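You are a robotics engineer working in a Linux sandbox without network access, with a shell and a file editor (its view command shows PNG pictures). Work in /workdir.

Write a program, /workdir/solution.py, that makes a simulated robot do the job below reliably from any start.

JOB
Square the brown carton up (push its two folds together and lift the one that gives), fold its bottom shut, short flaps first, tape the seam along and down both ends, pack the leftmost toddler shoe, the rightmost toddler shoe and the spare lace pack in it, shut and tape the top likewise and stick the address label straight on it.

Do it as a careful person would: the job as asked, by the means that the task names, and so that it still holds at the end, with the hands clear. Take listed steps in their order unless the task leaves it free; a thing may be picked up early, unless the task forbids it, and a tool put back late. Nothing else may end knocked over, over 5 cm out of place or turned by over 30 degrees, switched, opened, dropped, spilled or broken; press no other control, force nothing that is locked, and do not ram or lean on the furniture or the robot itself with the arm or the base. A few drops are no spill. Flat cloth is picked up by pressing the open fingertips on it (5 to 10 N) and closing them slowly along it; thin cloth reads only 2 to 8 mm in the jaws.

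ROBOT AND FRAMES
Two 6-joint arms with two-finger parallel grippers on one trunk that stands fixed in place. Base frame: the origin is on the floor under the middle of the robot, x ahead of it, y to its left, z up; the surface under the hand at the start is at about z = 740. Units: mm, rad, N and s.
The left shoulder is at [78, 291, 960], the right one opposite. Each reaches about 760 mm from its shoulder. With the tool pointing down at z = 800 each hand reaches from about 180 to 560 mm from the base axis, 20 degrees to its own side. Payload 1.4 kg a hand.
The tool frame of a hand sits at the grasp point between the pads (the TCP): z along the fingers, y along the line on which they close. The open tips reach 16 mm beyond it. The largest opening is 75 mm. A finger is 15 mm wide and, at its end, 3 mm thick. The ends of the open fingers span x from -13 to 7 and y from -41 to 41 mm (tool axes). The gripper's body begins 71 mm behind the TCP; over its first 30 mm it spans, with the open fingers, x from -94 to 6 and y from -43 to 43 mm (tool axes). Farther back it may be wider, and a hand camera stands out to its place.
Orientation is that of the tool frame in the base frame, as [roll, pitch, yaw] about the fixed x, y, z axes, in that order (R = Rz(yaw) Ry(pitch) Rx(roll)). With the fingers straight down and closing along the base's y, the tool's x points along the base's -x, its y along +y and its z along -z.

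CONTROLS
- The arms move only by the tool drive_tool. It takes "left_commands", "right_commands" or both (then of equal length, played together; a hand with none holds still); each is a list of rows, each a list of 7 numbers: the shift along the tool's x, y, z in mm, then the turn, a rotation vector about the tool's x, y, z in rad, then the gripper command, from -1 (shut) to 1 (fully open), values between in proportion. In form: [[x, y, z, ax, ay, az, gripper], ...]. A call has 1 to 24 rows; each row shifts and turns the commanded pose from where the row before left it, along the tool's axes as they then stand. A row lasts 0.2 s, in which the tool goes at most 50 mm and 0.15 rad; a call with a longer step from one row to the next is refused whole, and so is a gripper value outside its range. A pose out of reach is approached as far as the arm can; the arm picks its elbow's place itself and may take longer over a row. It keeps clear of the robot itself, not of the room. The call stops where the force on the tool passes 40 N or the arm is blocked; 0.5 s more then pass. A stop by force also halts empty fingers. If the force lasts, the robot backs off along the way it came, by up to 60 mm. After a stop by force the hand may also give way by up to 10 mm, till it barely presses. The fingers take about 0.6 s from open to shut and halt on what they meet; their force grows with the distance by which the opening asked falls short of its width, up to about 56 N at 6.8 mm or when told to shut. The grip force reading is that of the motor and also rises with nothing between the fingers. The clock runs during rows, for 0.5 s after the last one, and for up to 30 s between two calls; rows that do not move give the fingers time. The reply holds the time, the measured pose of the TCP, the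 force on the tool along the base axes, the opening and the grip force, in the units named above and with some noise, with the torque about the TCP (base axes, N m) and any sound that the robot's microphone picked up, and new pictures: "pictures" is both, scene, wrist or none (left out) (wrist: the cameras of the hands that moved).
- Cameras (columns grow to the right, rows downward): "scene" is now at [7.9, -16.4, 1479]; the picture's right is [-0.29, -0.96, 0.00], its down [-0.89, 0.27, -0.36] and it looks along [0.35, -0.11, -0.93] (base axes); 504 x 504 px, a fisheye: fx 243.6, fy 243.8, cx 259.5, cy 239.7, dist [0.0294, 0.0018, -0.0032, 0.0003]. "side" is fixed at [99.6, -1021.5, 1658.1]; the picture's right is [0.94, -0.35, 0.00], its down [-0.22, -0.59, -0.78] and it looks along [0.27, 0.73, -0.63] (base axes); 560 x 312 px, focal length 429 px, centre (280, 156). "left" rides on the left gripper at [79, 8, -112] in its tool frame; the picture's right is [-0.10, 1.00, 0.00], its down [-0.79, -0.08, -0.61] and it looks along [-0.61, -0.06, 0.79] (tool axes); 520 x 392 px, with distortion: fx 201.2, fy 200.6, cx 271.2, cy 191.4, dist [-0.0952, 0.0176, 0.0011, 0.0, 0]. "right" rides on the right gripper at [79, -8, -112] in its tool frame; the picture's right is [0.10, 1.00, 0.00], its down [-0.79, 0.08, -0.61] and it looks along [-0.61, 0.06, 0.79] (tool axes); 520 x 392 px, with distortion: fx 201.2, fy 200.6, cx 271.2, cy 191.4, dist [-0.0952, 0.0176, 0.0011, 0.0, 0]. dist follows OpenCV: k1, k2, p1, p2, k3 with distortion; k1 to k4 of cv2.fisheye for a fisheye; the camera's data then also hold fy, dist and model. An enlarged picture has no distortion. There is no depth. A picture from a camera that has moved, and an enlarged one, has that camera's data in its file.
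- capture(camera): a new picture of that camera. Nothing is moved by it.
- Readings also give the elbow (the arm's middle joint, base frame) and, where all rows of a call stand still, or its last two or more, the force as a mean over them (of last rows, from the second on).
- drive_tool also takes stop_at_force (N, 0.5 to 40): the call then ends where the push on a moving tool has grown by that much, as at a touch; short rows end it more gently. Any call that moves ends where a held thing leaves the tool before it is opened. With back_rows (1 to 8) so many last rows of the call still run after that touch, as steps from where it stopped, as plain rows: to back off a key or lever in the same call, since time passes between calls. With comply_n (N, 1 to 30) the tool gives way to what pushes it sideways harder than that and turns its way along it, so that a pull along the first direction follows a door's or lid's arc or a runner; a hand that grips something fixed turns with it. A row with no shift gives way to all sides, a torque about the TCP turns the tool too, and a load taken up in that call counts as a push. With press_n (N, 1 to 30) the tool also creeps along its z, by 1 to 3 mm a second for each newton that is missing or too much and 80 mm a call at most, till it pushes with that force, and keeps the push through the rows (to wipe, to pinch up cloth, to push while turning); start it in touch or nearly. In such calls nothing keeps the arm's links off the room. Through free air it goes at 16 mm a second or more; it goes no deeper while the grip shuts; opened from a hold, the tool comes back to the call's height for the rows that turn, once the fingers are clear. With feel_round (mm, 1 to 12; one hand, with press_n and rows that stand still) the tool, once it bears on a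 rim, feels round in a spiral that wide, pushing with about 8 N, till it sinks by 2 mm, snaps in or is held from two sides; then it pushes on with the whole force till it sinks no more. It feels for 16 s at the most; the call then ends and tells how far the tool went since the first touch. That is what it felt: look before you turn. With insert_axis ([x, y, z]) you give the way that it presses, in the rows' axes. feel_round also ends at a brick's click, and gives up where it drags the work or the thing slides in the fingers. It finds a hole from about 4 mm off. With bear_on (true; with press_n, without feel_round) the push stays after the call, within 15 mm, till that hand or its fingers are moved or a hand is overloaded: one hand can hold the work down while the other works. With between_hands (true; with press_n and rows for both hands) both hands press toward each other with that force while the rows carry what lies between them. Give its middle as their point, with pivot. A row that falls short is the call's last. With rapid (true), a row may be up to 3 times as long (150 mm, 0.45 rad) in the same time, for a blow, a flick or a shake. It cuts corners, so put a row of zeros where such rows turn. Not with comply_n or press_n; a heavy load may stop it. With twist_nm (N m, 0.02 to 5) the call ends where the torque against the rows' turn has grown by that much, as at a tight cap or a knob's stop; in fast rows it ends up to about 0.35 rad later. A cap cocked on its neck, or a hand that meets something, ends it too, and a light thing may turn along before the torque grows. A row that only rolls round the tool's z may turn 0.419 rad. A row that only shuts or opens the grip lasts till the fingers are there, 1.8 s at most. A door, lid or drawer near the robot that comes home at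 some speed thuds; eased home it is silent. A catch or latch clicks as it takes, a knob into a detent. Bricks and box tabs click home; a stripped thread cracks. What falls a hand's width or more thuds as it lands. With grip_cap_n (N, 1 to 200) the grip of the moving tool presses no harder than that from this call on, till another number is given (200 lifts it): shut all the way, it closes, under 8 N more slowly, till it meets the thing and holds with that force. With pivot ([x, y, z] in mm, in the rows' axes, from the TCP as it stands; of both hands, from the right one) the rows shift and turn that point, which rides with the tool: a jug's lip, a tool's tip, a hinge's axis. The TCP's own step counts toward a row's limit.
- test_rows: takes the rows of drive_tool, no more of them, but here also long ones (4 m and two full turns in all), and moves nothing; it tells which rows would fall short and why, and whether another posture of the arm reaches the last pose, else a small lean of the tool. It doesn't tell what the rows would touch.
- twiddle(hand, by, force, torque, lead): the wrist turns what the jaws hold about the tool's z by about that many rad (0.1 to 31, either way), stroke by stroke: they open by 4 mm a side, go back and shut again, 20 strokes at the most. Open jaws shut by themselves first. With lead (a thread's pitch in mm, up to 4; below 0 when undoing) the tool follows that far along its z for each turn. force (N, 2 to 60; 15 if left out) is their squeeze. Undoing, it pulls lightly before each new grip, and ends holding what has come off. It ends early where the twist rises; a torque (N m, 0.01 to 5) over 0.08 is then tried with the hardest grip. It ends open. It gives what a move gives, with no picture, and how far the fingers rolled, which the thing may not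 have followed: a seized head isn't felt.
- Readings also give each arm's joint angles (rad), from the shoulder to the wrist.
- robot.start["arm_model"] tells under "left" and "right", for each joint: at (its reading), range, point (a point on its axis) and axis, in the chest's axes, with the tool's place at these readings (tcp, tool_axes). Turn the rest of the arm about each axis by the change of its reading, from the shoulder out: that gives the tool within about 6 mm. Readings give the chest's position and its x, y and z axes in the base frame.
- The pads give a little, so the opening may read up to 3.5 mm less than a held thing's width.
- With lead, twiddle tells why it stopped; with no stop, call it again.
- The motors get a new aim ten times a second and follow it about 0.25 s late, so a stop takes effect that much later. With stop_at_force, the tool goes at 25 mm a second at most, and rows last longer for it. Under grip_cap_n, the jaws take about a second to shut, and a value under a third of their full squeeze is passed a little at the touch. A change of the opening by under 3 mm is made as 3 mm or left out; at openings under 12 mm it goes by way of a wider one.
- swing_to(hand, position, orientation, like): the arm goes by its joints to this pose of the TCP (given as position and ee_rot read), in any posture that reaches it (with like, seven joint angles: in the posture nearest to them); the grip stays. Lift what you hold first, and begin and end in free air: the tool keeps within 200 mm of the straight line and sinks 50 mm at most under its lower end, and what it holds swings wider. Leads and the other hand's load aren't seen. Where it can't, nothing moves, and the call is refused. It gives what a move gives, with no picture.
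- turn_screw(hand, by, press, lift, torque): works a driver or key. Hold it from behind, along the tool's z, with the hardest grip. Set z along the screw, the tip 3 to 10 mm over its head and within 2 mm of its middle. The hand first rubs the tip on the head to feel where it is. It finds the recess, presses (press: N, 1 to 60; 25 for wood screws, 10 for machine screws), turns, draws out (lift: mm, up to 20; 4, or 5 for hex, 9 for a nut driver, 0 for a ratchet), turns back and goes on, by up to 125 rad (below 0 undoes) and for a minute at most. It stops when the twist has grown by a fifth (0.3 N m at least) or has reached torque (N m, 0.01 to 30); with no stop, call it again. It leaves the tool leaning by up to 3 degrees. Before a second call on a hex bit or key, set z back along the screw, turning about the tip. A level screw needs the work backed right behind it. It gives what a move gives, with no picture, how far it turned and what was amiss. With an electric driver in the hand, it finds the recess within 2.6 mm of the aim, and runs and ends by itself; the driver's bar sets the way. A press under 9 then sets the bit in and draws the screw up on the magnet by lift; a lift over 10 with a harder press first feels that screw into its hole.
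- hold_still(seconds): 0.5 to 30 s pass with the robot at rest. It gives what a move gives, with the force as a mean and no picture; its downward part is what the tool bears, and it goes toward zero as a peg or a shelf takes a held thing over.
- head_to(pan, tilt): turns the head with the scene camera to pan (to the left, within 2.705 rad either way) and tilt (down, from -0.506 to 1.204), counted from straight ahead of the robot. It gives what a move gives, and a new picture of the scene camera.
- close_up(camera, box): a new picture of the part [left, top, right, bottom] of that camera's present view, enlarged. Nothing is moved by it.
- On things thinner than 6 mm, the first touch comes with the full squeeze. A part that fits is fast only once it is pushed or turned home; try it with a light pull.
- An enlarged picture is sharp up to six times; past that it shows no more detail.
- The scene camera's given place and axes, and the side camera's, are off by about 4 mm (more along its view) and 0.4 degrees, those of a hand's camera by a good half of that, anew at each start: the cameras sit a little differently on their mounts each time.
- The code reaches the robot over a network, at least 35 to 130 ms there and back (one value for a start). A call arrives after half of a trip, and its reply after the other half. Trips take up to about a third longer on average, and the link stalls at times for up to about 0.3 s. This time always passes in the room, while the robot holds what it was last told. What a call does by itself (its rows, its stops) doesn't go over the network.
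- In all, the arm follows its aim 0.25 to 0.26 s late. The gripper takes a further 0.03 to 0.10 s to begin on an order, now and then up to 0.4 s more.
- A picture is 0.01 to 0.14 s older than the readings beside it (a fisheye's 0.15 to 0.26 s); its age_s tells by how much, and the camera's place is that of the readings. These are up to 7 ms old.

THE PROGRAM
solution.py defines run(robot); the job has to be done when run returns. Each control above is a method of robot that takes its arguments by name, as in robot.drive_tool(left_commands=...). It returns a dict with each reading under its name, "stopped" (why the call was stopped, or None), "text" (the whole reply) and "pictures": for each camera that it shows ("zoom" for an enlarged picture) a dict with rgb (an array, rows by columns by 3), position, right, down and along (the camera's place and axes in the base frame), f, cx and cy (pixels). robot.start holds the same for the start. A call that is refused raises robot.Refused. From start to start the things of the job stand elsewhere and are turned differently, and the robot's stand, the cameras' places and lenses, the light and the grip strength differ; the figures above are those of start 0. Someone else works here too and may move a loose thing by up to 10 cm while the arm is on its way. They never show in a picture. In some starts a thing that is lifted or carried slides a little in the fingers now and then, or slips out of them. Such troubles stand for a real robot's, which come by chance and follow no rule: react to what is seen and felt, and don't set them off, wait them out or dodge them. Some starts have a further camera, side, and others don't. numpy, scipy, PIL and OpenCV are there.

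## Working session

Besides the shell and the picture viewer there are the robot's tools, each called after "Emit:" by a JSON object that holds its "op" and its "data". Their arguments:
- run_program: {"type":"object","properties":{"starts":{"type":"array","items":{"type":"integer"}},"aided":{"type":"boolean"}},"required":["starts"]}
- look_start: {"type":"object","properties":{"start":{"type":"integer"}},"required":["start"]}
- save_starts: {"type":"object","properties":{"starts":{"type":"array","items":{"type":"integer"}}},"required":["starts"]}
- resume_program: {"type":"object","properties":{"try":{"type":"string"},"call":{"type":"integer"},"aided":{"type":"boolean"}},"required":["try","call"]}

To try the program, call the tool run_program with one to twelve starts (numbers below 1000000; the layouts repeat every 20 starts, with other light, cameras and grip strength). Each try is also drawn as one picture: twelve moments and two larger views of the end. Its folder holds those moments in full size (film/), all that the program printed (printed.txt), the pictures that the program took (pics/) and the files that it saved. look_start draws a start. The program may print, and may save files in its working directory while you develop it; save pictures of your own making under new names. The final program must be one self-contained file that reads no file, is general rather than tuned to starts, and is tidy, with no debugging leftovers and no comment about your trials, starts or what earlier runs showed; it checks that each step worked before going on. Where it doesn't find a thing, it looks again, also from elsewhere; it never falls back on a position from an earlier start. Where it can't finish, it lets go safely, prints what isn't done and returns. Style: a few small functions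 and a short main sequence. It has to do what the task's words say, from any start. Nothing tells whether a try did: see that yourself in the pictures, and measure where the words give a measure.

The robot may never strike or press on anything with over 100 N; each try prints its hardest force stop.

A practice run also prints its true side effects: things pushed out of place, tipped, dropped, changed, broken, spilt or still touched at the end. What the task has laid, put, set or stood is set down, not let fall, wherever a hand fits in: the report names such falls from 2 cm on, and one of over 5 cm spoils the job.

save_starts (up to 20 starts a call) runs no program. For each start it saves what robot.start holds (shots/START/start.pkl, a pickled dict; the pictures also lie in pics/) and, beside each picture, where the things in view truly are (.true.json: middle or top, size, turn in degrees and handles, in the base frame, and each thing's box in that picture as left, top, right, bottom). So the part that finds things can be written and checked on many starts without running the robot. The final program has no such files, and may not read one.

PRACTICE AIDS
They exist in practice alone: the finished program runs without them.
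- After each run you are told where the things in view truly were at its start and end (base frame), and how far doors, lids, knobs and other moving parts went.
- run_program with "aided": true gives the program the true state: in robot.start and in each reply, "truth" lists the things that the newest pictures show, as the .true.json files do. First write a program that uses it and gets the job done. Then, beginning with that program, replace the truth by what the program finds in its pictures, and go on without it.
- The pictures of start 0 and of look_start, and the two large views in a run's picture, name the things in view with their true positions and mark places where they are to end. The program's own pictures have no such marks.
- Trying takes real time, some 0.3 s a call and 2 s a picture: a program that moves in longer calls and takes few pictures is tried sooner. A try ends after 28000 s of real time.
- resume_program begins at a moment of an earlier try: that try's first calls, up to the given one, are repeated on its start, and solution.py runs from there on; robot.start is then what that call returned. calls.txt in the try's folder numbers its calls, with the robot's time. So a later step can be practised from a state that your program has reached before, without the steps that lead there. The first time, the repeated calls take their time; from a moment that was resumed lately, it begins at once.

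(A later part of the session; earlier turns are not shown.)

```bash
cd /workdir && sed -n 758,1230p solution.py
```

```text
        picture, place = self.peek(hand, label.origin), vec(*label.origin, label.deg)
        picture.hidden[:] = False
        for _ in range(3):
            place, match = picture.fit(like_bright, lambda *at: [Frame(*at).at(SHEET)], place, vec(8, 8, 8, 2), trust=10)
        if match < 0.55 or label.apart(Frame(*place)) > 45:
            raise Trouble("the label isn't where it was")
        return Frame(*place)

    def label_in(self, hold):
        """How far to the side of the fingertips the label's middle line is, and how it is turned in them."""
        arm, picture = self.arms[hold.hand], self.look(self.box.origin + TOP * Z, 60)
        top = picture.cover([self.box.at(block(-116, 116, -81, 81, TOP, TOP))])

        def shape(x, y, deg, droop):
            turn = arm.turn @ fingers_on_label(hold).T @ spin(Z, deg) @ spin(Y, droop)
            return [arm.place() + (SHEET + [x, y, 0]) @ turn.T]
        meant = vec(-PINCH, hold.skew / 6, 0, 12)
        fit, match = picture.fit(lambda p: like_paper(p) * top, shape, meant, vec(8, 8, 4, 4), trust=10)
        if match < 0.3 and arm.opening < PAPER:
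            raise Trouble("the label isn't in the hand")
        return (fit if match > 0.6 else meant)[1:3]

    def survey(self):
        """Find where the table ends and where the leaflet stands."""
        things = np.array([thing.origin for kind in (SHOE, PACK, LABEL) for thing in self.places[kind.name]])
        self.corner = table_corner(self.look(vec(480, 100, TABLE), 115), things, self.places[FLAT.name][0].deg + 90)
        WALLS[:] = [self.corner]
        picture = self.look(vec(580, -330, TABLE), 120)
        paper = (abs(picture.warm - 13) < 9) & (picture.light > 0) & ~picture.hidden
        self.leaflet = cv2.blur(picture.sample(paper, MAP), (9, 9)) > 0.42
        self.chart()

    def chart(self):
        """Map how far each place of the table is from the leaflet and the things."""
        taken = self.leaflet.astype("uint8")
        for kind, shape in ((SHOE, SHOE.shape), (PACK, PACK.shape), (LABEL, [FEEDER]), (GUN, WHOLE_GUN)):
            for part in (thing.at(part) for thing in self.places[kind.name] for part in shape):
                cv2.fillConvexPoly(taken, cv2.convexHull(cells(part)), 1)
        self.clear = CELL * (cv2.distanceTransform(1 - taken, cv2.DIST_L2, 5) - cv2.distanceTransform(taken, cv2.DIST_L2, 5))

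    def room(self, points):
        columns, rows = cells(points).T
        return self.clear[rows, columns].min()

    def support(self, points):
        """How far points are from the table's front edge."""
        return self.corner.local(points)[..., 0].min()

    def carton(self, flaps=None, least_match=0.66):
        """The squared carton's frame."""
        self.flaps = flaps or self.flaps
        for half, turns in ((95, [0]), (130, [-35, 0, 35])):
            box = fit_carton(self.look(self.box.origin + 30 * Z, half), self.box, self.flaps, turns)
            if box.match > least_match:
                self.box = box
                return box
        raise Trouble("the carton isn't as it should be")

    def gaping(self):
        """Whether the carton's dark inside shows where the right flap should lie."""
        picture = self.look(self.box.origin + TOP * Z, 65)
        left, right = (np.median(picture.sample(picture.light, self.box.at(patch(x, x + 50, -50, 10, 50))[None])) for x in (-110, 50))
        return right < left - 24

    def roller(self):
        """Where the roller of the gun in the right hand is."""
        arm = self.arms.right

        def place(points, along, across, deg):
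            return arm.tcp + (in_hand(points + vec(along, 0, across)) @ spin(Y, deg)) @ arm.turn.T
        picture = self.look(arm.place(in_hand(NIL)), 80)
        picture.hidden &= picture.warm < 12
        slip, match = picture.fit(lambda p: np.maximum(like_red(p), like_tape(p)), lambda *e: [place(p, *e) for p in WHOLE_GUN],
                                  NIL, vec(6, 6, 3), trust=40)
        if match < 0.45:
            raise Trouble("the tape gun isn't in the hand as it should be")
        return place(ROLLER, *slip)

    def tape_on(self, points):
        """The part of these points of the carton that has tape on it."""
        picture = self.look(self.box.at(points).mean(0), 65)
        on, *beside = (picture.sample(picture.warm, self.box.at(points + y * Y)[None]) for y in (0, -50, 50))
        tape = on > np.mean(beside, axis=0) + 8
        return tape.mean()


# ---------------------------------------------------------------- the flat carton

UPRIGHT = tool(-Z, -Y)
FLAT_AREA = patch(-FOLD, FOLD, -136, 136)
FOLD_HANDS = patch(-FOLD - 92, -FOLD, 0, 80), patch(FOLD, FOLD + 34, -15, 40)      # the room that they need
VIEWS = {       # places of a hand's camera, and the side of the hand that it is on
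    "left": [(240, 50, 1000, -120), (330, 150, 1000, 150), (420, 150, 1000, 90), (420, -50, 1000, 30),
             (240, -150, 1060, 0), (330, 150, 1000, 30), (240, -50, 1000, 120)],
    "right": [(500, -250, 1000, 60), (240, -350, 1060, 30), (240, -350, 1000, 120), (240, -50, 1000, 150),
              (240, -50, 1060, -30), (240, -350, 1060, -60), (420, -350, 1000, -90)]}


def at_rest(hand, swing=0, reach=0):
    out = heading(swing)
    return Goal(SHOULDER[hand] + np.clip(reach, 175 + abs(swing), 470) * out + (20 if reach else 70) * Z, tool(slant(out, 10), -out))


REST = {"left": at_rest("left"), "right": at_rest("right", -65)}


def rest_hands(arms, hands=SIDE):
    """Hands up, and out of the head's view."""
    for _ in range(4):
        rest = {hand: REST[hand] for hand in hands if np.linalg.norm(arms[hand].place() - REST[hand].point) > 30}
        low = {hand: Z * (930 - arms[hand].place()[2]) for hand in rest if arms[hand].place()[2] < 920}
        if not rest:
            return arms.regain(hands)
        with suppress(Trouble):
            if low:
                arms.shift(30, **low)
            arms.travel(rest)
    raise Trouble("the hands don't come clear")


def look_for(arms, eyes, kind, count=1):
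    """Things of a kind: seen by the head, or else by a hand's camera from several sides."""
    hand, known = "right" if kind is GUN else "left", eyes.places.get(kind.name)
    middle, within = (vec(280, -480, TABLE), 380) if kind is GUN else (vec(450, -20, TABLE), 500)
    views = [at_rest(hand, swing) for swing in ((-65, -30, 0, -90) if kind is GUN else (-30, 30, 0))]
    if known and eyes.box:
        middle, within, way = known[0].origin, 80 + 70 * count + 40 * eyes.failures, known[0].origin - SHOULDER[hand]
        views.insert(0, at_rest(hand, bearing(way), np.hypot(*way[:2]) - 70))
    found = [] if eyes.box else eyes.find(kind, middle, within, count)
    for view in views:
        if len(found) == count:
            break
        arms.travel({hand: view._replace(jaw=75)})
        found = eyes.find(kind, middle, within, count, eyes.peek(hand, view.point))
        if len(found) < count or not eyes.box:
            found = max(eyes.find(kind, middle, within, count), found, key=len)
    if len(found) < count:
        raise Trouble(f"the {kind.name} can't be found")
    rightmost = (known or sorted(found, key=lambda thing: -thing.origin[1]))[-1]
    eyes.places[kind.name] = sorted(found, key=lambda thing: -np.linalg.norm(thing.origin - rightmost.origin))
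    return eyes.places[kind.name][0]


def look_round(arms, eyes):
    rest_hands(arms)
    for kind, count in ((FLAT, 1), (SHOE, 2), (PACK, 1), (LABEL, 1), (GUN, 1)):
        look_for(arms, eyes, kind, count)
    eyes.survey()


def calibrate(arms, eyes, hand):
    """Learn where a hand truly is by its readings, from its views of the flat carton."""
    rest_hands(arms)
    arm, flat, views = arms[hand], look_for(arms, eyes, FLAT), []
    for *eye, side in VIEWS[hand]:
        turn = tool(vec(360, -170, TABLE) - eye, heading(side)) @ spin(Y, 22)
        arms.move({hand: Goal(vec(*eye), turn, 75, NIL, HAND_CORNERS[0])}, speed=45, wait=2)
        views.append((eyes.peek(hand, flat.origin), arm.angles))
    arms.move({hand: REST[hand]}, speed=45)
    flaws, error, fitting = arm_flaws(hand, flat, views)
    if fitting < 0.5 or flat.apart(look_for(arms, eyes, FLAT)) > 8:
        raise Trouble(f"the views of the {hand} hand don't agree")
    arm.flaws, eyes.errors[hand] = flaws, error


def footing(eyes, flat):
    """How far from the table's edge a fingertip is that stands beside the left fold."""
    return eyes.support(flat.at(vec(-FOLD - 15, 0, 0)))


def squaring_spot(eyes, flat):
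    """Where the flat carton, about square to the robot, and the hands at its folds have room."""
    def cost(spot):
        rooms = (*[eyes.room(spot.at(area)) for area in (FLAT_AREA, *FOLD_HANDS)], spot.at(FLAT_AREA)[:, 0].min() - 166,
                 footing(eyes, spot) - 30, min(eyes.room(flat.toward(spot, part).at(FLAT_AREA)) for part in np.linspace(0.15, 1, 7)))
        return flat.apart(spot) + 10 * abs(spot.deg + 90) + sum(max(0, 20 - room)**2 for room in rooms) / 2
    return min((Frame(x, y, TABLE, deg) for x, y, deg in grid(range(316, 401, 8), range(-330, -60, 8), [-90, -95, -100])), key=cost)


def slide_flat(arms, eyes, flat, end):
    """Press a fingertip of each hand on the flat carton, far apart, and take it along."""
    places = patch(-FOLD + 25, FOLD - 25, -110, 110, 10)
    places = places[np.minimum(flat.at(places), end.at(places))[:, 0] > 280]
    across = flat.toward(end, 0.5).at(places)[:, 1]
    room = vec(*[min(55, eyes.room(np.array([flat.at(place), end.at(place)]) + 50 * X)) for place in places])

    def tips(part, up, press=0, drag=0):
        step = {}
        for hand, k in SIDE.items():
            point = places[np.argmax(k * across + 2 * room)] + up * Z
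            way = flat.toward(end, part + 0.1).at(point) - flat.toward(end, part - 0.1).at(point)
            push = drag * way / (np.linalg.norm(way) + 1) - Z * press
            step[hand] = Goal(flat.toward(end, part).at(point), tool(slant(X, 4), -X), 0, push)
        return step
    arms.travel(tips(0, 90))
    arms.settle(tips(0, 15))
    arms.move(tips(0, 0), tips(0, 0, 5), speed=6, wait=1)
    arms.move(*[tips(part, 0, 5, 3.5) for part in np.linspace(0.2, 1, 5)], speed=10, wait=2)
    arms.move(tips(1, 0), tips(1, 30), speed=10)


def lay_out(arms, eyes):
    """Bring the flat carton to where there is room to square it up."""
    spot = None
    for _ in range(7):
        rest_hands(arms)
        flat = look_for(arms, eyes, FLAT)
        spot = spot or squaring_spot(eyes, flat)
        if flat.apart(spot) < 20 and flat.at(FLAT_AREA)[:, 0].min() > 170 and footing(eyes, flat) > 25:
            return flat
        slide_flat(arms, eyes, flat, flat.toward(spot, 1 / np.ceil(flat.apart(spot) / 130)))
    raise Trouble("the flat carton doesn't come free")


def fold_stop(flat, point, lean, push=NIL):
    """The left fingertip as a stop at the left fold."""
    return flat.goal(point, tool(slant(X, lean), -Y), 0, push, 16 * Z)


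def clamp_folds(arms, flat):
    """Set a fingertip on the table beside each fold, and push the carton against the left one."""
    def tips(up, press, gap=25, push=0):
        return {"left": fold_stop(flat, vec(-FOLD - 15, 0, up), 37, push * X - press * Z),
                "right": flat.goal(vec(FOLD - 2 + gap, 0, up + 16), UPRIGHT, 0, -push * X - press * Z * 0.7, NIL)}
    arms.travel(tips(100, 0))
    arms.settle(tips(15, 0))
    arms.move(tips(0, 0), tips(0, 3.5), speed=5, wait=1)
    arms.move(tips(0, 3.5, -29), tips(0, 3.5, -23, 9), speed=5, wait=2)
    if abs(span(arms) - 2 * FOLD + 3) > 20:
        raise Trouble("the fingertips aren't at the folds")
    return flat.moved(-23, 0, 0)


def span(arms):
    return np.linalg.norm(arms.left.place(16 * Z) - arms.right.place(16 * Z))


def open_up(arms, eyes):
    """Push the folds together, lift the right one over its dead point and bend the creases well past square."""
    flat = clamp_folds(arms, lay_out(arms, eyes))
    stop, start, width = flat.local(arms.left.place(16 * Z)), flat.local(arms.right.tcp), span(arms)
    last = np.interp(flat.origin[1], [-338, -258, -150, -70], [-10, 70, 70, 150])      # how far the left fold is slid along
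    aside = max(last, 70)

    def corner(deg, slid):
        return start + vec(170 * (cos(deg) - 1) + slid - 5, 0, 170 * sin(deg) - 2)

    def hold(deg, slid, push):
        point = stop + (vec(slid, 0, deg / 6) if slid else 0)
        return fold_stop(flat, point, np.interp(deg, [80, 110], [tilt, 60]), push * X - Z * (0 if slid else 2))

    def lift(deg, slid, push, jaw=0):
        below = 14 + 0.3 * np.clip(deg - 25, 0, 30)
        point = corner(deg, slid) + vec(1 + 0.28 * below + jaw / 2, 0, 16 - below)
        return {"left": hold(deg, slid, push),
                "right": flat.goal(point, UPRIGHT, jaw, -push * unit(corner(deg, 0) - stop - 13 * Z), NIL)}

    def fork(deg, push, slid=aside, out=0, more=NIL):
        turn = tool(slant(X, deg / 2 - 90), -Y)
        depth = 25 * cos(deg / 2) / sin(deg / 2) - 16 - out
        return {"right": flat.goal(corner(deg, slid) + turn[:, 2] * depth, turn, 50, turn[:, 2] * push + more, NIL)}
    for most, tilt in ((16.5, 39), (18, 47), (20, 51), (22, 49)):       # well tilted, the left tip bears between the plies
        arms.move(lift(8, 0, 12), lift(8, 0, most), speed=6, wait=7)
        arms.move(lift(15, 0, 12), lift(25, 0, 8), lift(40, 0, 5), speed=6)
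        if span(arms) < width - 10:
            break
    if not 10 < width - span(arms) < 42:
        arms.move(lift(0, 0, 5), speed=6)
        raise Trouble("the carton doesn't open")
    arms.move(*[lift(deg, 0, push) for deg, push in ((60, 3), (80, 2))], speed=8)
    arms.move(lift(80, 1, 1), lift(80, aside, 1), lift(90, aside, 1, 25), lift(100, aside, 1, 50), speed=10, wait=1)
    leaning = tool(slant(X, -40), -Y)
    arms.move({"right": flat.goal(corner(100, aside) + vec(6, 0, 6), leaning, 50, NIL, vec(0, 25, 16))}, speed=8, wait=1)
    arms.move(*[{**fork(deg, 2, more=-down * Z), "left": hold(deg, aside, 2)} for deg, down in ((100, 0), (110, 3))], speed=8, wait=1)
    arms.shift(12, left=flat.turn @ vec(-140, 0, 185))
    eyes.box = flat.moved(last - 85, 0, ON_SIDE - TABLE)
    arms.move(fork(125, 2, more=-3 * Z), fork(135, 2, more=-2 * Z), fork(143, 3), speed=8, wait=10)
    arms.move(fork(136, 2, last, more=-X * min(2, (aside - last) / 10)), speed=8, wait=2)
    arms.move(*[fork(deg, 0, last, out) for deg, out in ((130, 0), (115, 0), (100, 5), (90, 15), (90, 60))], speed=8)
    rest_hands(arms)


def square_up(arms, eyes):
    if not eyes.box:
        open_up(arms, eyes)
    if abs(eyes.carton(OPEN).shear) > 20:
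        raise Trouble("the carton doesn't stay square")


# ---------------------------------------------------------------- turning the carton
# A carton's frame is at the middle of its walls, with x along the seam toward the right hand.

OPEN, AJAR, SHUT = (0, 0, 0, 0), (90, 90, 45, 45), (90, 90, 90, 90)       # the upper flaps' angles
STATIONS = [(430, -180, -48), (445, -140, -45), (410, -210, -51), (455, -105, -41), (390, -235, -55),
            (375, -255, -58), (415, -150, -48), (425, -85, -44)]      # where both arms reach all round the carton, best first
LOW_STATIONS = [(460, -190, -56), (425, -200, -64), (400, -240, -66), (495, -115, -52), (400, -165, -72),
                (365, -265, -72), (520, -100, -41)]   # where a level hand at the top flaps clears the robot


def station(eyes, z, spots=STATIONS):
    """Where the carton has room to be folded and taped."""
    def room(spot):
        lane = patch(-200, 240 if z == ON_BOTTOM else 215, -40, 40)
        return min(eyes.room(spot.at(patch(-124, 124, -89, 89))) - 25, eyes.room(spot.at(lane)), 25)
    return max((Frame(x, y, z, deg) for x, y, deg in spots), key=room)


def packing_spot(eyes):
    def room(spot):
        corners = spot.at(patch(-124, 124, -89, 89))
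        return min(eyes.room(corners), corners[:, 0].min() - 140, eyes.support(corners) + 65, 65)
    return max((station(eyes, ON_FLAPS).moved(-70, -aside, ON_BOTTOM - ON_FLAPS) for aside in (0, 15, 30, 45, 60)), key=room)


def turn_on_end(arms, eyes):
    """Lift the carton between two finger pads near its upper left edge, so that it swings a quarter turn."""
    box, spot = eyes.carton(SHUT), station(eyes, ON_END).moved(22, -5, 0)
    start, end = box.moved(-98, 0, 20), spot.moved(20, 0, 96)
    turns = {"left": spin(Y, -60) @ tool(slant(-Y, 54), -X), "right": tool(slant(Y, 52), -X)}

    def axle(part, height=None, push=7.5, gap=0):
        frame = start.toward(end, part)
        up = TABLE + height - frame.origin[2] if height else 0
        return {hand: frame.goal(vec(0, k * (88 + gap), up), turns[hand], 75, push * vec(0, -k, 0.08), vec(-3, 37.5 * k, 16))
                for hand, k in SIDE.items()}
    arms.travel(axle(0, 280, 0, 40))
    arms.settle(axle(0, None, 0, 20))
    arms.move(axle(0, None, 0), axle(0), speed=6, wait=2)
    arms.move(axle(0.2, 205), axle(0.3, 245), axle(0.5, 284), speed=8, wait=6)
    arms.move(axle(0.6, 258), axle(1), speed=6, wait=2)
    arms.move(axle(1, None, 0), axle(1, None, 0, 10), axle(1, 245, 0, 25), speed=8)
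    arms.move(axle(1, 290, 0, 40))
    rest_hands(arms)
    eyes.box = spot
    eyes.carton(OPEN)
    if eyes.tape_on(patch(-120, -60, -8, 8, 124)) > 0.7:
        eyes.box = station(eyes, ON_FLAPS)
        raise Trouble("the carton hasn't swung round")


def turn_on_bottom(arms, eyes):
    """Take the carton by its uppermost flap, turn its opening up and set it down where it is to be packed."""
    box, spot = eyes.carton(), packing_spot(eyes)
    if box.origin[2] == ON_BOTTOM:
        return

    def hold(frame, tipped, up, back=0, jaw=0):
        tip, fingers = spin(Y, tipped - 90), slant(Y, 55)
        turn = spin(Y, max(0, 15 - tipped)) @ tool(fingers, -Y)       # a level hand would lock the wrist
        height = TABLE + TOP * sin(tipped) + 124 * cos(tipped) + up
        return {"right": Frame(*frame.origin[:2], height, frame.deg).goal(
            tip @ (on_flap(X, 0, 64, off=1.75)[0] - fingers * back), tip @ turn, jaw, NIL, NIL)}
    arms.travel(hold(box, 0, 90, 85, 66))
    arms.settle(hold(box, 0, 0, 65, 66))
    arms.move(hold(box, 0, 0, 32, 66), hold(box, 0, 0, 0, 66), speed=8, trim=3)
    if not 1.2 < arms.grip("right", 0) < 9:
        raise Trouble("the right hand missed the flap")
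    arms.right.load = NIL, 0.7
    arms.move(*[hold(box.toward(spot, tipped / 90), tipped, 14) for tipped in range(0, 91, 15)], speed=14)
    arms.right.load = NIL, 0
    arms.move(hold(spot, 90, -4), speed=6, wait=1)
    arms.grip("right", 50)
    arms.move(hold(spot, 90, 70, jaw=50), speed=15)
    eyes.box = spot
    rest_hands(arms)
    eyes.carton()


def stand_up(arms, eyes):
    """Take the lying carton by its upper bottom flap, turn its bottom up and stand it on its station."""
    tube, spot = eyes.carton(), station(eyes, ON_FLAPS)
    if tube.origin[2] == ON_FLAPS:
        return

    def hold(frame, tipped, flare, up, back=0, jaw=0):
        tip, inward = spin(X, -tipped), vec(0, cos(flare), -sin(flare))
        fingers = inward * cos(54) + X * sin(54)
        height = TABLE + 136 * sin(tipped) + 88 * cos(tipped) + up
        return {"left": Frame(*frame.origin[:2], height, frame.deg).goal(
            tip @ (vec(-48, -113, 86) - fingers * back), tip @ tool(fingers, inward), jaw, NIL, NIL)}
    arms.travel(hold(tube, 0, 35, 55, 70, 62))
    arms.settle(hold(tube, 0, 35, -18, 70, 62))
    arms.move(hold(tube, 0, 35, 2, -3, 62), speed=8, trim=3)
    arms.move(hold(tube, 0, 35, 14), speed=8, wait=3)
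    if not 1.2 < arms.left.opening < 9:
        raise Trouble("the left hand missed the flap")
    arms.left.load = NIL, 1.1
    clear = tube.moved(0, 25, 0)
    arms.move(*[hold(clear, tipped, 8, 22) for tipped in (18, 30)], speed=15)
    arms.move(*[hold(clear.toward(spot, part), tipped, 8, 22)
                for tipped, part in ((45, 0), (60, 0.1), (75, 0.3), (90, 0.6), (90, 1))], speed=15)
    arms.left.load = NIL, 0
    arms.move(hold(spot, 90, 6, -6), speed=6, wait=1)
    arms.grip("left", 62)
    arms.move(hold(spot, 90, 6, 100, jaw=62), speed=15)
    eyes.box = spot
    rest_hands(arms)
    eyes.carton()


# ---------------------------------------------------------------- flaps

TO_SQUARE, PAST_SQUARE = [-24, 0, 16, 35, 55, 75, 90], [108, 126, 144, 158]


def aslant(along, across, camera):
    """A tool that points down, by so many degrees along the seam and across it."""
    return tool(vec(sin(along) / cos(along), sin(across) / cos(across), -1), heading(camera))


def creasing(deg):
    return np.interp(deg, [0, 14, 160], [0, 4.6, 6])


# A folder tells for each angle of a short flap: the hand, the flap's side, the tool's axes, the place along
# the flap and the force.

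def left_folder(deg):
    return "left", -X, aslant(np.interp(deg, [0, 90, 130, 158], [42, 40, 28, 15]), 0, 180), 0, creasing(deg)


def right_folder(deg):
    knots = [5, -12, -20, -8], [28, 24, 22, 12], [-75, -62, -52, -55]
    return "right", X, aslant(*[np.interp(deg, [0, 90, 130, 158], k) for k in knots]), 0, creasing(deg)


def keeper(deg):
    return "right", X, aslant(4, 0, -147), -42, max(0, deg - 45) / 10


def folding(arms, box, folders, deg, push=1, up=0):
    """A hand that folds nothing holds the carton where it is, against the other's push."""
    step = {}
    for hand, side, turn, along, force in (folder(deg) for folder in folders):
        point, normal = on_flap(side, deg, 66, along, 6.5)
        step[hand] = box.goal(point + up * Z, turn, 0, -normal * push * force)
        against = -(step[hand].push + push * arms[hand].trim) * [1, 1, 0]
    return {hand: step.get(hand) or arms[hand].goal._replace(push=against) for hand in SIDE}


def fold(arms, box, folders, stops):
    """Push short flaps in through these angles. Tell whether they went all the way."""
    arms.travel(folding(arms, box, folders, stops[0] - 4, 0, 60))
    arms.settle(folding(arms, box, folders, stops[0], 0), within=4)
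    for last, deg in zip(stops, stops[1:]):
        arms.move(*[folding(arms, box, folders, d) for d in ((last + deg) / 2, deg)], speed=10, trim=6, wait=8 * (deg > 155))
        for _ in range(3):
            if deg < 60 and max(np.linalg.norm(arms[hand].miss()) for hand in SIDE) > 7:
                arms.move(folding(arms, box, folders, deg), speed=10, trim=6)
    return max(np.linalg.norm(arms[hand].miss()) for hand in SIDE) < 32


def let_spring(arms, box, folders, deg):
    steps = [folding(arms, box, folders, d, 0) for d in range(deg - 20, 20, -20)]
    arms.move(*steps, folding(arms, box, folders, 30, 0, 55), speed=15)


def wall_stop(box, gap=0, up=0):
    """The left hand's open fingertips against the left wall."""
    return {"left": box.goal(vec(-127 - gap, 0, 25 + up), aslant(42, 0, 180), 66)}


def pinch(box, up=-6, jaw=None, push=NIL):
    """The right hand at the right flap."""
    turn = tool(slant(Y, 35), -Y)
    return {"right": box.goal(on_flap(X, 0, 72, off=1.75)[0] - turn[:, 2] * up, turn, jaw, push, NIL)}


def lead(arms, box, spot):
    """Take the open carton by its right flap and slide it to a spot."""
    arms.travel(pinch(box, 80, 60))
    arms.settle(pinch(box, 50))
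    arms.move(pinch(box), speed=12, wait=1, trim=3)
```

```bash
cd /workdir && sed -n 1230,1830p solution.py
```

```text
    arms.move(pinch(box), speed=12, wait=1, trim=3)
    if not 1.2 < arms.grip("right", 0) < 9:
        raise Trouble("the right hand missed the flap")
    arms.move(*[pinch(box.toward(spot, part)) for part in np.linspace(0.2, 1, 5)], speed=10, wait=1)


def let_go_of_flap(arms, box):
    arms.grip("right", 50)
    arms.move(pinch(box, 70), speed=15)


def wedge_square(arms, box, spot):
    """With the right flap held, draw the walls square and fold the left flap in, where it keeps them so."""
    def wedge(frame, deg, force, up=0):
        point, normal = on_flap(-X, deg, 70, -25, 3.5)
        return {"left": frame.goal(point + up * Z, tool(slant(X, 24), Y), 40, -normal * force, vec(-3, -20, 16)),
                **pinch(spot, push=normal * force * [1, 1, 0])}
    arms.travel(wedge(box, -15, 0, 70))
    arms.settle({"left": wedge(box, -15, 0, 35)["left"]})
    arms.move(wedge(box, -15, 0), wedge(box, 0, 0), wedge(box, 10, 2), wedge(spot, 14, 2), wedge(spot, 30, 3),
              wedge(spot, 52, 4), speed=8)
    arms.move(wedge(spot, 30, 0), wedge(spot, 10, 0), wedge(spot, 10, 0, 50), speed=15)


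def fold_left_flap(arms, eyes):
    spot = station(eyes, eyes.box.origin[2])
    lead(arms, eyes.carton(), spot)
    eyes.box = spot
    if spot.origin[2] == ON_FLAPS:
        wedge_square(arms, eyes.carton(), spot)
    box = eyes.carton()
    folded = fold(arms, box, [left_folder], TO_SQUARE + PAST_SQUARE)
    let_spring(arms, box, [left_folder], 158)
    let_go_of_flap(arms, box)
    if not folded and box.origin[2] == ON_BOTTOM:       # a bottom flap is bent once more, with the right one
        raise Trouble("the left flap doesn't go down")


def fold_right_flap(arms, eyes):
    box = eyes.carton((90, 0, 0, 0))
    arms.travel(wall_stop(box, 35, 135))
    arms.settle(wall_stop(box, 25))
    arms.move(wall_stop(box), speed=8)
    folded = fold(arms, box, [right_folder], TO_SQUARE + [96])
    let_spring(arms, box, [right_folder], 96)
    arms.move(wall_stop(box, 30), wall_stop(box, 35, 135))
    if box.origin[2] == ON_FLAPS:
        box = eyes.carton((90, 45, 0, 0))
        folded = fold(arms, box, [left_folder, right_folder], [25, 65, 90] + PAST_SQUARE)
        let_spring(arms, box, [left_folder, right_folder], 158)
    rest_hands(arms)
    if eyes.carton((90, 70, 0, 0)).origin[2] == ON_FLAPS and eyes.gaping() or not folded:
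        raise Trouble("the short flaps aren't down")


def flap_end(box, side, deg, back=0, jaw=None, press=0):
    """The level left hand at the left end of a long flap."""
    point, hinge = (on_flap(side, deg, out, 0, 1.75)[0] for out in (67, 0))
    turn = tool(X + 0.18 * unit(hinge - point) - 0.1 * Z * (box.origin[2] < 850), hinge - point)
    return {"left": box.goal(point - 104 * X - back * turn[:, 2], turn, jaw, -press * Z, NIL)}


def steer(arms, eyes, side, deg, spots):
    """Take a long flap by its end and slide the carton to its station. Tell where that is by the hand's readings."""
    held, spot = eyes.carton(), station(eyes, eyes.box.origin[2], spots)
    arms.travel(flap_end(held.moved(0, 0, 45), side, deg, 70, 56))
    arms.settle(flap_end(held, side, deg, 55))
    arms.move(flap_end(held, side, deg), speed=10, wait=1, trim=3)
    if not 1.2 < arms.grip("left", 0) < 9:
        raise Trouble("the left hand missed the flap")
    for _ in range(3):
        box, last = eyes.carton(), held
        if box.apart(spot) < 12:
            break
        held = Frame(*spot.at(box.local(held.origin)), held.deg + spot.deg - box.deg)
        arms.move(*[flap_end(last.toward(held, part), side, deg) for part in (0.3, 0.7, 1)], speed=10, wait=1)
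    return held


def let_go_of_end(arms, held, side, deg):
    arms.grip("left", 36)
    arms.move(flap_end(held, side, deg, 55), flap_end(held.moved(0, 0, 45), side, deg, 70), speed=15)


def roll_flap(arms, eyes, side, keep=False):
    """The light carton would tip under a push, so the hand turns the flap while it bears down.
    With keep, the right flap is held down meanwhile: over the goods it can't be bent far enough to stay so."""
    start = max(0, eyes.carton().flaps[2 if side[1] > 0 else 3]) if eyes.failures else 0
    held = steer(arms, eyes, side, start, LOW_STATIONS if eyes.box.origin[2] == ON_BOTTOM else STATIONS)
    if keep:
        fold(arms, eyes.box, [keeper], TO_SQUARE[3:] + [97])
    arms.move(*[flap_end(held, side, deg, press=6) for deg in np.linspace(start, 89, 7)], speed=8, wait=12)
    if keep:
        arms.shift(right=130 * Z)
    arms.move(flap_end(held, side, 65, press=4), flap_end(held, side, 46), speed=10)
    let_go_of_end(arms, held, side, 46)
    rest_hands(arms)
    eyes.flaps = AJAR if side[1] < 0 else (90, 90, 45, 0)


def straddle(box, up, press=0):
    """The left hand's open fingertips on both long flaps."""
    return {"left": box.goal(vec(-65, 0, TOP + up), tool(slant(X, 28 + up / 8), -X), 72, -press * Z, vec(4, 0, 16))}


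def hold_shut(arms, eyes):
    box = eyes.carton()
    arms.move(straddle(box, 95), speed=40)
    arms.settle(straddle(box, 76))
    box = eyes.carton_from("left")
    arms.settle(straddle(box, 68))
    for up, press in ((45, 2), (30, 8), (12, 14), (0, 18), (0, 20)):
        arms.move(straddle(box, up, press), speed=6, trim=5)
    if eyes.carton(SHUT).flaps[2:].min() < 58 or abs(arms.left.miss()[2]) > 15:
        raise Trouble("the long flaps aren't held shut")


# ---------------------------------------------------------------- taping
# The gun's frame is at its middle as it lies on its side, with x from the handle to the roller.

ROLLER, HANDLE, GUN_WEIGHT = vec(141, -50, 0), vec(-50, -17.5, -4), (vec(25, 0, 0), 4.6)
GUN_GRASP = tool(slant(X, 5), X)
LANE = np.r_[grid(range(-116, 117, 3), [-6, 6], [TOP + 1]), grid([-124], [-6, 6], range(14, 42, 3))]


def in_hand(point):
    return (point - HANDLE) @ GUN_GRASP


def at_gun(gun, up, jaw=None):
    """The right hand at the gun's handle; close to the robot's plate it comes in aslant."""
    gap = np.linalg.norm((abs(gun.at(HANDLE)) - PLATE_CORNER).clip(0))
    away = spin(X, np.interp(gap, [55, 95], [14, 0]))
    return {"right": gun.goal(HANDLE + 29 * Z + away @ Z * up, away @ GUN_GRASP, jaw, NIL, NIL)}


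def whereabouts(arms, eyes, kind):
    """The frame of the leftmost thing of a kind. After a failure it is looked for anew."""
    if eyes.failures:
        with suppress(Trouble):
            look_for(arms, eyes, kind, len(eyes.places[kind.name]))
    return eyes.places[kind.name][0]


def come_over(arms, eyes, hand, kind, above):
    """Bring a hand over the place where a thing was last seen, and make sure of it with the hand's camera.
    After a failure the head has just looked for it, and that will do."""
    places = eyes.places[kind.name]
    arms.travel(above(places[0], 150))
    arms.settle(above(places[0], 0), within=4)
    thing = eyes.thing_from(hand, kind) or eyes.failures and places[0]
    if not thing or thing.apart(places[0]) > (28 if kind is SHOE else 45) + 10 * eyes.failures:
        arms.move(above(places[0], 150))
        raise Trouble(f"the {kind.name} isn't where it was")
    along = places[0].local(thing.origin)[0] * (kind is SHOE)       # seen end on, this is unsure
    places[0] = thing.moved(np.clip(along * 0.6, -9, 9) - along, 0, 0)
    return places[0]


def reach_down(arms, hand, over):
    """Lower the open hand round a low thing till its tips meet the table, and lift them just clear of it."""
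    arms.settle(over(6), speed=10)
    for up in range(0, -40, -6):
        arms.move(over(up), speed=6, trim=3)
        if arms[hand].miss()[2] < -4:
            break
    arms.settle(over(min(4, up - arms[hand].miss()[2] + 6)), speed=6)


def take_gun(arms, eyes):
    whereabouts(arms, eyes, GUN)
    gun = come_over(arms, eyes, "right", GUN, lambda gun, up: at_gun(gun, 70 + 0.7 * up, 56))
    reach_down(arms, "right", lambda up: at_gun(gun, up))
    if not 16 < arms.grip("right", 0) < 28:
        raise Trouble("the right hand missed the tape gun")
    arms.right.load, arms.right.source = (in_hand(GUN_WEIGHT[0]), GUN_WEIGHT[1]), arms.right.source or arms.right.goal
    arms.move(at_gun(gun, 10), at_gun(gun, 230), speed=14)


def put_back(arms, hand):
    """Set what a hand carries down where it was taken."""
    arm = arms[hand]

    def over(up):
        closing = arm.source.turn[:, 1]
        return {hand: arm.source._replace(point=arm.source.point + up * unit(Z - closing * closing[2]))}
    arms.travel(over(230), 25)
    arms.settle(over(30), speed=15)
    arms.move(over(2), speed=6, trim=2)
    arm.load = NIL, 0
    arms.move(over(0), speed=5, wait=1)
    arms.grip(hand, min(75, arm.opening + 33))
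    arms.move(over(50), over(170), speed=20)
    arm.source = None


class Roller:
    """Guides the gun's roller in the carton's frame: by place along a face, by force into it."""

    def __init__(self, arms, box):
        self.arms, self.box, self.at = arms, box, in_hand(ROLLER)
        self.x, self.z, self.force, self.heard = 0, 0, NIL, ""

    def goal(self, x, z, pitch, push=NIL, y=0, yaw=0):
        nose = vec(cos(pitch), 0, -sin(pitch))
        turn = spin(Z, yaw) @ np.c_[nose, np.cross(-Y, nose), -Y] @ GUN_GRASP
        return {"right": self.box.goal(vec(x, y, z), turn, 0, push, self.at)}

    def hover(self, x):
        self.arms.travel(self.goal(x, TABLE + 250 - self.box.origin[2], 90), 25)

    def go(self, x, z, pitch, push_x=None, push_z=None, speed=6, yaw=0):
        """Where no push is given, the force that the last step lacked is added; sideways it gives way beyond 5 N."""
        push = vec(self.force[0] if push_x is None else push_x, self.force[1], self.force[2] if push_z is None else push_z)
        self.arms.move(self.goal(x, z, pitch, push, 0, yaw), speed=speed)
        self.heard += self.arms.heard
        force = push + self.arms.right.strain() @ self.box.turn
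        aside = self.arms.right.stiffness() @ self.box.turn[:, 1] @ self.box.turn
        self.force = np.clip(force - aside / aside[1] * (force[1] - np.clip(force[1], -5, 5)), -30, 30)
        self.x, y, self.z = self.box.local(self.arms.right.place(self.at))

    def listen(self, end):
        if "rip" not in self.heard:
            raise Trouble(f"no tape ran off at the carton's {end} end")

    def correct(self, x, z):
        """Take the roller to be at (x, z), as felt from the carton's faces."""
        self.at = self.at + self.box.turn @ vec(x - self.x, 0, z - self.z) @ self.arms.right.turn
        self.x, self.z = x, z

    def align(self, eyes):
        """See how far to the side the roller truly is."""
        arm, across = self.arms.right, self.box.turn[:, 1]
        off = (eyes.roller() - arm.place(self.at)) @ across
        self.at = self.at + off * across @ arm.turn


def side_hold(box, up, press=0, pull=0):
    """The left fingertip on the back flap, out of the gun's way."""
    return {"left": box.goal(vec(-75, 64, TOP + 3 + up), aslant(36, -46, -170), 0, -press * Z - pull * X)}


def tape_first_end(roller):
    """Press the tape on the right end wall, roll up it and over the edge."""
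    roller.go(163, 0, 92, 0, 0, speed=15)
    roller.go(146, 0, 92, -1.5)
    for push in (-3, -5.5):
        roller.go(roller.x, 0, 92, push)
    wall = roller.x
    for z in (8, 20, 32):
        roller.go(wall, z, 92, -6)
    roller.listen("right")
    for z in range(38, 100, 5):
        roller.go(wall, z, 92, -2.2)
        if roller.x < wall - 12:
            break
    else:
        raise Trouble("the roller doesn't come over the carton's edge")
    over = roller.z + 4
    for inside in (21, 30):
        roller.go(wall - inside, over, 92, 0, 0)
        roller.go(wall - inside, over - 4, 92, None, -1.5)
        roller.go(wall - inside, roller.z - 3, 92, None, -7)
        if roller.x < wall - 12:
            break
        roller.go(wall + 4, over + 6, 92, 0, 0)
    roller.go(wall - 40, roller.z, 92, None, -7)
    roller.correct(roller.x + 135 - wall, 65)


def roll_to(roller, x, press=8):
    """The roller doesn't slide sideways, so it is steered the way that it is pushed."""
    pitch = np.interp(x, [-110, -20, 60, 100], [22, 60, 88, 92])
    roller.go(x, roller.z, pitch, None, -press, yaw=-1.3 * roller.force[1])


def tape_far_end(roller):
    """Roll on till the roller drops over the edge, then down the left end wall, and tip the blade into the tape."""
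    for x in (*range(45, -91, -15), *range(-104, -180, -7)):
        if x >= -104:
            top = roller.z
        roll_to(roller, x, 8 if x > -100 else 5.5)
        if roller.z < top - 10:
            break
    roller.force = NIL
    roller.go(roller.x - 10, top - 28, 18)
    roller.go(roller.x - 3, top - 36, 18)
    idle, roller.heard = roller.force[0], ""
    roller.go(roller.x, top - 36, 18, idle + 1.6)
    for down, pitch in ((36, 18), (46, 20), (55, 23), (62, 27)):
        roller.go(roller.x, top - down, pitch, idle + 5)
        if roller.force[2] < -9:
            raise Trouble("the gun catches on the carton's edge")
    for pitch in range(35, 66, 6):
        roller.go(roller.x, top - down, pitch, idle + 4.6)
        if "snap" in roller.arms.heard:
            break
    roller.arms.move(roller.goal(roller.x - 25, top - down, 38), roller.goal(roller.x - 35, top + 25, 38, y=-35), speed=12)


def tape_seam(arms, eyes, box):
    roller = Roller(arms, box)
    roller.hover(125)
    roller.go(165, 95, 92, 0, 0, speed=15)
    roller.go(165, 20, 92, 0, 0, speed=15)
    roller.align(eyes)
    tape_first_end(roller)
    for x in (80, 60):
        roll_to(roller, x)
    arms.move(straddle(box, 35), speed=10)
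    arms.move(side_hold(box, 35))
    arms.settle(side_hold(box, 10))
    arms.move(side_hold(box, 0), side_hold(box, 0, 9), side_hold(box, 0, 17, 1.5), speed=6, trim=3)
    tape_far_end(roller)
    roller.hover(100)
    arms.move(side_hold(box, 0), side_hold(box, 60), speed=15)
    roller.listen("left")


def tape(arms, eyes):
    if eyes.carton().apart(station(eyes, eyes.box.origin[2])) > 25 and eyes.flaps == AJAR:
        let_go_of_end(arms, steer(arms, eyes, Y, 47, STATIONS), Y, 47)
    take_gun(arms, eyes)
    hold_shut(arms, eyes)
    tape_seam(arms, eyes, eyes.box)
    put_back(arms, "right")
    rest_hands(arms)
    eyes.carton(SHUT)
    if eyes.tape_on(LANE) < 0.95:
        raise Trouble("the tape doesn't cover the seam")

# ---------------------------------------------------------------- packing

Grasp = namedtuple("Grasp", "height squeeze turns tilts end")
GRASPS = {SHOE.name: Grasp(30, 25, [0], (28, 36, 44, 20, 12), vec(-40, 0, 12)),
          PACK.name: Grasp(23, 16, (0, 180), (40, 44, 32, 25, 14, 4, -10), vec(-22, 0, 0))}
FLOOR = -46.5


def at_thing(thing, kind, tilt, up=0, jaw=None):
    return {"left": thing.goal(Z * (GRASPS[kind.name].height + up), aslant(tilt, 0, 180), jaw, NIL, NIL)}


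def over_thing(thing, kind, tilt, up=0):
    return at_thing(thing.moved(-tilt, 0, 0), kind, tilt, 72 + up, 75)


def awkward(step, box, height):
    """How far a hand has to lean for a step, plus how much too near its arm comes to a carton of this height."""
    (hand, goal), = step.items()
    if lean(hand, goal) > 30:
        return 180
    balls, radii = arm_balls(*forward(hand, posture(hand, goal)))
    gap = (outside(abs(box.local(balls)) - [124, 89, height]) - radii).min()
    return lean(hand, goal) + max(0, 22 - gap) / 2


def best_grasp(kind, source, box, *later):
    """The turn and the tilt of the left hand that suit a thing's place best, and its later ones too,
    and how awkward they are."""
    def fault(grasp):
        turn, tilt = grasp
        return max(3, *[awkward(step(source.turned(turn), kind, tilt), box, TOP + 86) for step in (over_thing, at_thing)],
                   *[lean("left", at_thing(place, kind, tilt)["left"]) / 3 for place in later])
    best = min(grid(GRASPS[kind.name].turns, GRASPS[kind.name].tilts), key=fault)
    return *best, fault(best)


def take(arms, eyes, kind, turn, tilt, off=NIL):
    """Grip the leftmost thing of a kind, so far off its middle. Tell the way from it to where the arm is at ease."""
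    def above(thing, up):
        return over_thing(thing.turned(turn).moved(*off), kind, tilt, up)
    thing = come_over(arms, eyes, "left", kind, above).turned(turn).moved(*off)
    if kind is PACK:
        reach_down(arms, "left", lambda up: at_thing(thing, kind, tilt, up))
    else:
        arms.move(at_thing(thing, kind, tilt), speed=10, trim=2)
    if not 30 < arms.grip("left", 0, GRASPS[kind.name].squeeze) < 68:
        raise Trouble(f"the left hand missed the {kind.name}")
    inward = (SHOULDER["left"] - thing.origin) * [1, 1, 0]
    return unit(inward) * min(1, np.linalg.norm(inward) / 150 - 2)


def fetch(arms, eyes, kind):
    """Take a far thing by its near end and draw it nearer. Tell where it is then."""
    nearer = take(arms, eyes, kind, 0, 48, GRASPS[kind.name].end)
    arms.shift(10, left=45 * nearer + 6 * Z)
    arms.shift(6, left=-6 * Z)
    arms.grip("left", 70)
    arms.shift(20, left=30 * nearer + 90 * Z)
    thing = eyes.places[kind.name][0]
    thing.origin += 45 * nearer
    return thing


def pack(arms, eyes, kind, x, y, up=0):
    """Lower a thing through the middle of the opening, then aside and against the right wall."""
    box, thing = eyes.carton(), whereabouts(arms, eyes, kind)
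    for _ in range(3):
        if best_grasp(kind, thing, box)[2] > 12 and np.linalg.norm(thing.origin - SHOULDER["left"]) > 550:
            thing = fetch(arms, eyes, kind)
    turn, tilt, _ = best_grasp(kind, thing, box, box.moved(x, y, FLOOR + up), box.moved(x, 0, FLOOR + 150))
    nearer = take(arms, eyes, kind, turn, tilt)
    arms.left.load, arms.left.source = (NIL, 0.8), arms.left.goal
    arms.shift(15, left=70 * Z)
    arms.shift(25, left=145 * Z + 70 * nearer)

    def at(x, y, up, dip=0):
        return at_thing(eyes.box.moved(x, y, FLOOR), kind, tilt - dip, up)
    dip = max(0, tilt - 28) * (kind is SHOE)        # toe first, so that the hand's camera clears the left flap
    arms.travel(at(28, 0, 205 + dip, dip), 30)
    arms.settle(at(28, 0, 200 + dip, dip))
    arms.move(at(28, 0, 165, dip), at(x, 0, 150, dip), at(x, 0, 90, dip), at(x - 6, 0, 74, dip), speed=10, trim=2)
    for _ in range(3):       # the light carton may go along with the hand
        arms.move(at(x - 6, y, 72, dip), at(x + 6, y, up + 12), speed=8, trim=2)
        if abs(eyes.carton(least_match=0.55).local(arms.left.tcp)[1] - y) < 20:
            break
    home = x + 12 * (kind is SHOE)
    arms.move(at(home + 6, y, up + 8), at(home + 6, y, up - 3), speed=8, wait=1, trim=2)
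    if arms.left.opening < 20 or arms.left.miss()[2] < -32:
        raise Trouble(f"the {kind.name} hasn't gone into the carton")
    arms.left.load, arms.left.source = (NIL, 0), None
    width = arms.grip("left", 0, 2)       # held loosely, it settles
    arms.grip("left", width + 13)
    eyes.places[kind.name].pop(0)
    eyes.chart()
    arms.move(at(home, y, 60), at(home, 0, 85), at(x, 0, 200), speed=15)
    rest_hands(arms)


# ---------------------------------------------------------------- the label
# The label's frame is at its middle, with x from its free end toward the feeder.

# The fingers point skew degrees off the label's x; they dip by themselves, and pitch about the label's y.
Hold = namedtuple("Hold", "hand skew camera dip pitch")
HOLDS = [Hold("left", skew, camera, 0, pitch) for pitch in (15, 25, 34) for skew in (0, -15, 15, -30, 30) for camera in (90, -90)]
HOLDS += [Hold("right", skew, -90, dip, 10) for dip in (10, 24, 36) for skew in (50, 60, 40)]
PINCH = -38       # between the label's end and the feeder's lip
PAPER, LIP = 0.25, 1.2      # jaws that read more hold these


def fingers_on_label(hold):
    return tool(slant(heading(hold.skew), 90 - hold.dip), heading(hold.skew + hold.camera))


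def at_label(label, hold, x, up, jaw=None, back=0):
    turn = spin(Y, hold.pitch) @ fingers_on_label(hold)
    return {hold.hand: label.goal(vec(x, -hold.skew / 6, up) - back * heading(hold.skew), turn, jaw, NIL, TIP + 3 * Z)}


def label_hold(box, label):
    """The first way to take the label that is within reach and clear of the carton."""
    return min(HOLDS, key=lambda hold: max(3, *[awkward(at_label(label, hold, PINCH, 0, back=back), box, TOP) for back in (0, 42)]))


def take_label(arms, eyes, box):
    """Pinch the label's free end and draw it off the feeder. Tell how to hold it level."""
    label = (eyes.find(LABEL, eyes.places[LABEL.name][0].origin, 140) or [look_for(arms, eyes, LABEL)])[0].moved(0, 0, 75)
    hold = label_hold(box, label)
    x, low = PINCH - 4 * sin(hold.skew)**2 + min(5 * eyes.failures, 10), -8 * sin(hold.dip + hold.pitch)
    arms.travel(at_label(label, hold, x, 130, 0, 48))
    arms.settle(at_label(label, hold, x, 65, back=52))
    label = eyes.label_from(hold.hand, label)
    arms.settle(at_label(label, hold, x, 0, 52, 43))
    for _ in range(5):
        arms.settle(at_label(label, hold, x, low), speed=8)
        opening = arms.grip(hold.hand, 0)
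        if opening < LIP:
            arms.move(*[at_label(label, hold, x - out, up) for out, up in ((10, 6), (30, 25), (65, 65), (85, 140))], speed=8)
            return hold._replace(dip=0, pitch=12)
        arms.grip(hold.hand, 40)
        x -= 5
    raise Trouble("the fingers don't get hold of the label")


def true_up(arms, eyes, hold):
    """Show the label to the head, with the carton behind it. Tell where and how to hold it so that it lands straight."""
    arms.travel(at_label(eyes.box.moved(0, -24, TOP), hold, -80, 130, 0), 20)
    arms.settle(at_label(eyes.box.moved(0, -24, TOP), hold, -85, 100), speed=10)
    aside, deg = eyes.label_in(hold)
    top = eyes.box.moved(0, -41 - aside + (hold.skew - deg) / 6, TOP)
    return top, hold._replace(skew=hold.skew - deg, pitch=38 + abs(hold.skew) / 6)


def presser(top, hand, x, up, press=0):
    """A fingertip on top of the carton."""
    turn = aslant(-12, 18, -120) if hand == "right" else aslant(40, -42, 135)
    return {hand: top.goal(vec(x, 14 * (hand == "left"), 3 + up), turn, 0, -press * Z)}


def lay_label(arms, top, hold):
    """Let the hanging end touch down, lay the rest after it, and hold it down while the finger comes off."""
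    other = "right" if hold.hand == "left" else "left"
    ahead = 1.8 * (hold.pitch - 38)       # the steeper it hangs, the nearer to the hand its end comes down
    arms.travel(at_label(top, hold, ahead - 9, 140, 0), 20)
    arms.settle(at_label(top, hold, ahead - 9, 112), speed=10)
    arms.move(*[at_label(top, hold, x + ahead * (up - 15) / 70, up) for x, up in ((-10, 76), (-20, 54), (-30, 32), (-36, 15))], speed=6)
    arms.travel(presser(top, other, 45, 110))
    arms.settle(presser(top, other, 36, 30))
    arms.move(presser(top, other, 36, 0), presser(top, other, 36, 0, 8), speed=6)
    arms.move(at_label(top, hold, -38, 20, 14), speed=4, wait=2)
    arms.move(at_label(top, hold, -45, 20, back=10), at_label(top, hold, -52, 28, back=42), speed=5)
    arms.move(at_label(top.moved(0, 30 * SIDE[hold.hand], 0), hold, -52, 60, back=50))
    arms.move(presser(top, other, 36, 0), presser(top, other, 36, 25), speed=8)
    rest_hands(arms)


def stick_label(arms, eyes):
    hold = take_label(arms, eyes, eyes.carton(SHUT))
    for _ in range(2):
        lay_label(arms, *true_up(arms, eyes, hold))
        with suppress(Trouble):
            return stuck_label(eyes)
    raise Trouble("the label doesn't stay on the carton")


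def stuck_label(eyes):
    for label in eyes.find(STUCK, eyes.carton(least_match=0.5).origin, 90):
        return label
    raise Trouble("the label isn't on the carton")


def press_label(arms, eyes):
    """Dab the label down all over; a stroke would drag the carton along."""
    label = stuck_label(eyes).moved(0, 0, 2 * TOP)
    arms.travel(presser(label, "right", 40, 60))
    for x, y in grid([40, 0, -40], [-22, 0, 22]):
        arms.move(*[presser(label.moved(0, y, 0), "right", x, up, press)
                    for up, press in ((18, 0), (0, 0), (0, 5), (0, 0), (18, 0))], speed=10)
    rest_hands(arms)
    if abs(wrap(stuck_label(eyes).deg - eyes.box.deg, 180)) > 10:
        raise Trouble("the label is askew")


# ---------------------------------------------------------------- the job

STEPS = [
    ("find the things", look_round),
    ("calibrate the left arm", calibrate, "left"),
    ("calibrate the right arm", calibrate, "right"),
    ("square the carton up", square_up),
    ("stand it bottom up", stand_up),
    ("fold the left bottom flap", fold_left_flap),
    ("fold the right bottom flap", fold_right_flap),
    ("fold the back bottom flap", roll_flap, Y),
    ("fold the front bottom flap", roll_flap, -Y),
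    ("tape the bottom", tape),
    ("turn the carton on its end", turn_on_end),
    ("turn it on its bottom", turn_on_bottom),
    ("pack the leftmost shoe", pack, SHOE, 43, 39),
    ("pack the rightmost shoe", pack, SHOE, 43, -44),
    ("pack the lace pack", pack, PACK, 68, 0, 44),
    ("fold the left top flap", fold_left_flap),
    ("fold the right top flap", fold_right_flap),
    ("fold the back top flap", roll_flap, Y, True),
    ("fold the front top flap", roll_flap, -Y),
    ("tape the top", tape),
    ("stick the label on", stick_label),
    ("press the label down", press_label),
]


def let_go(arms):
    """Put back what is carried, let go of the rest and draw the hands away."""
    for arm in (arms.left, arms.right):
        arms.move({arm.hand: Goal(arm.place(), arm.turn)}, speed=10, wait=6)
        if arm.source and arm.opening > 12 > arm.jaw:
            arms.shift(15, **{arm.hand: Z * max(0, TABLE + 285 - arm.tcp[2])})
            put_back(arms, arm.hand)
        else:
            arm.load = NIL, 0
            arms.grip(arm.hand, min(75, arm.opening + 25))
            arms.shift(15, **{arm.hand: 20 * Z - 50 * arm.turn[:, 2]})
            rest_hands(arms, [arm.hand])
    rest_hands(arms)


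def attempt(arms, eyes, step, *arguments):
    """Tell whether a step worked, at one of several tries."""
    for eyes.failures in range(6):
        try:
            step(arms, eyes, *arguments)
            return True
        except Trouble as trouble:
            print("Trouble:", trouble)
        for _ in range(3):
            with suppress(Trouble):
                let_go(arms)
                break
    return False


def run(robot):
    arms = Arms(robot)
    eyes = Eyes(arms)
    for done, (_, *step) in enumerate(STEPS):
        if not attempt(arms, eyes, *step):
            print("Not done:", "; ".join(name for name, *_ in STEPS[done:]))
            return
    print("The carton is packed, taped and labelled.")
```

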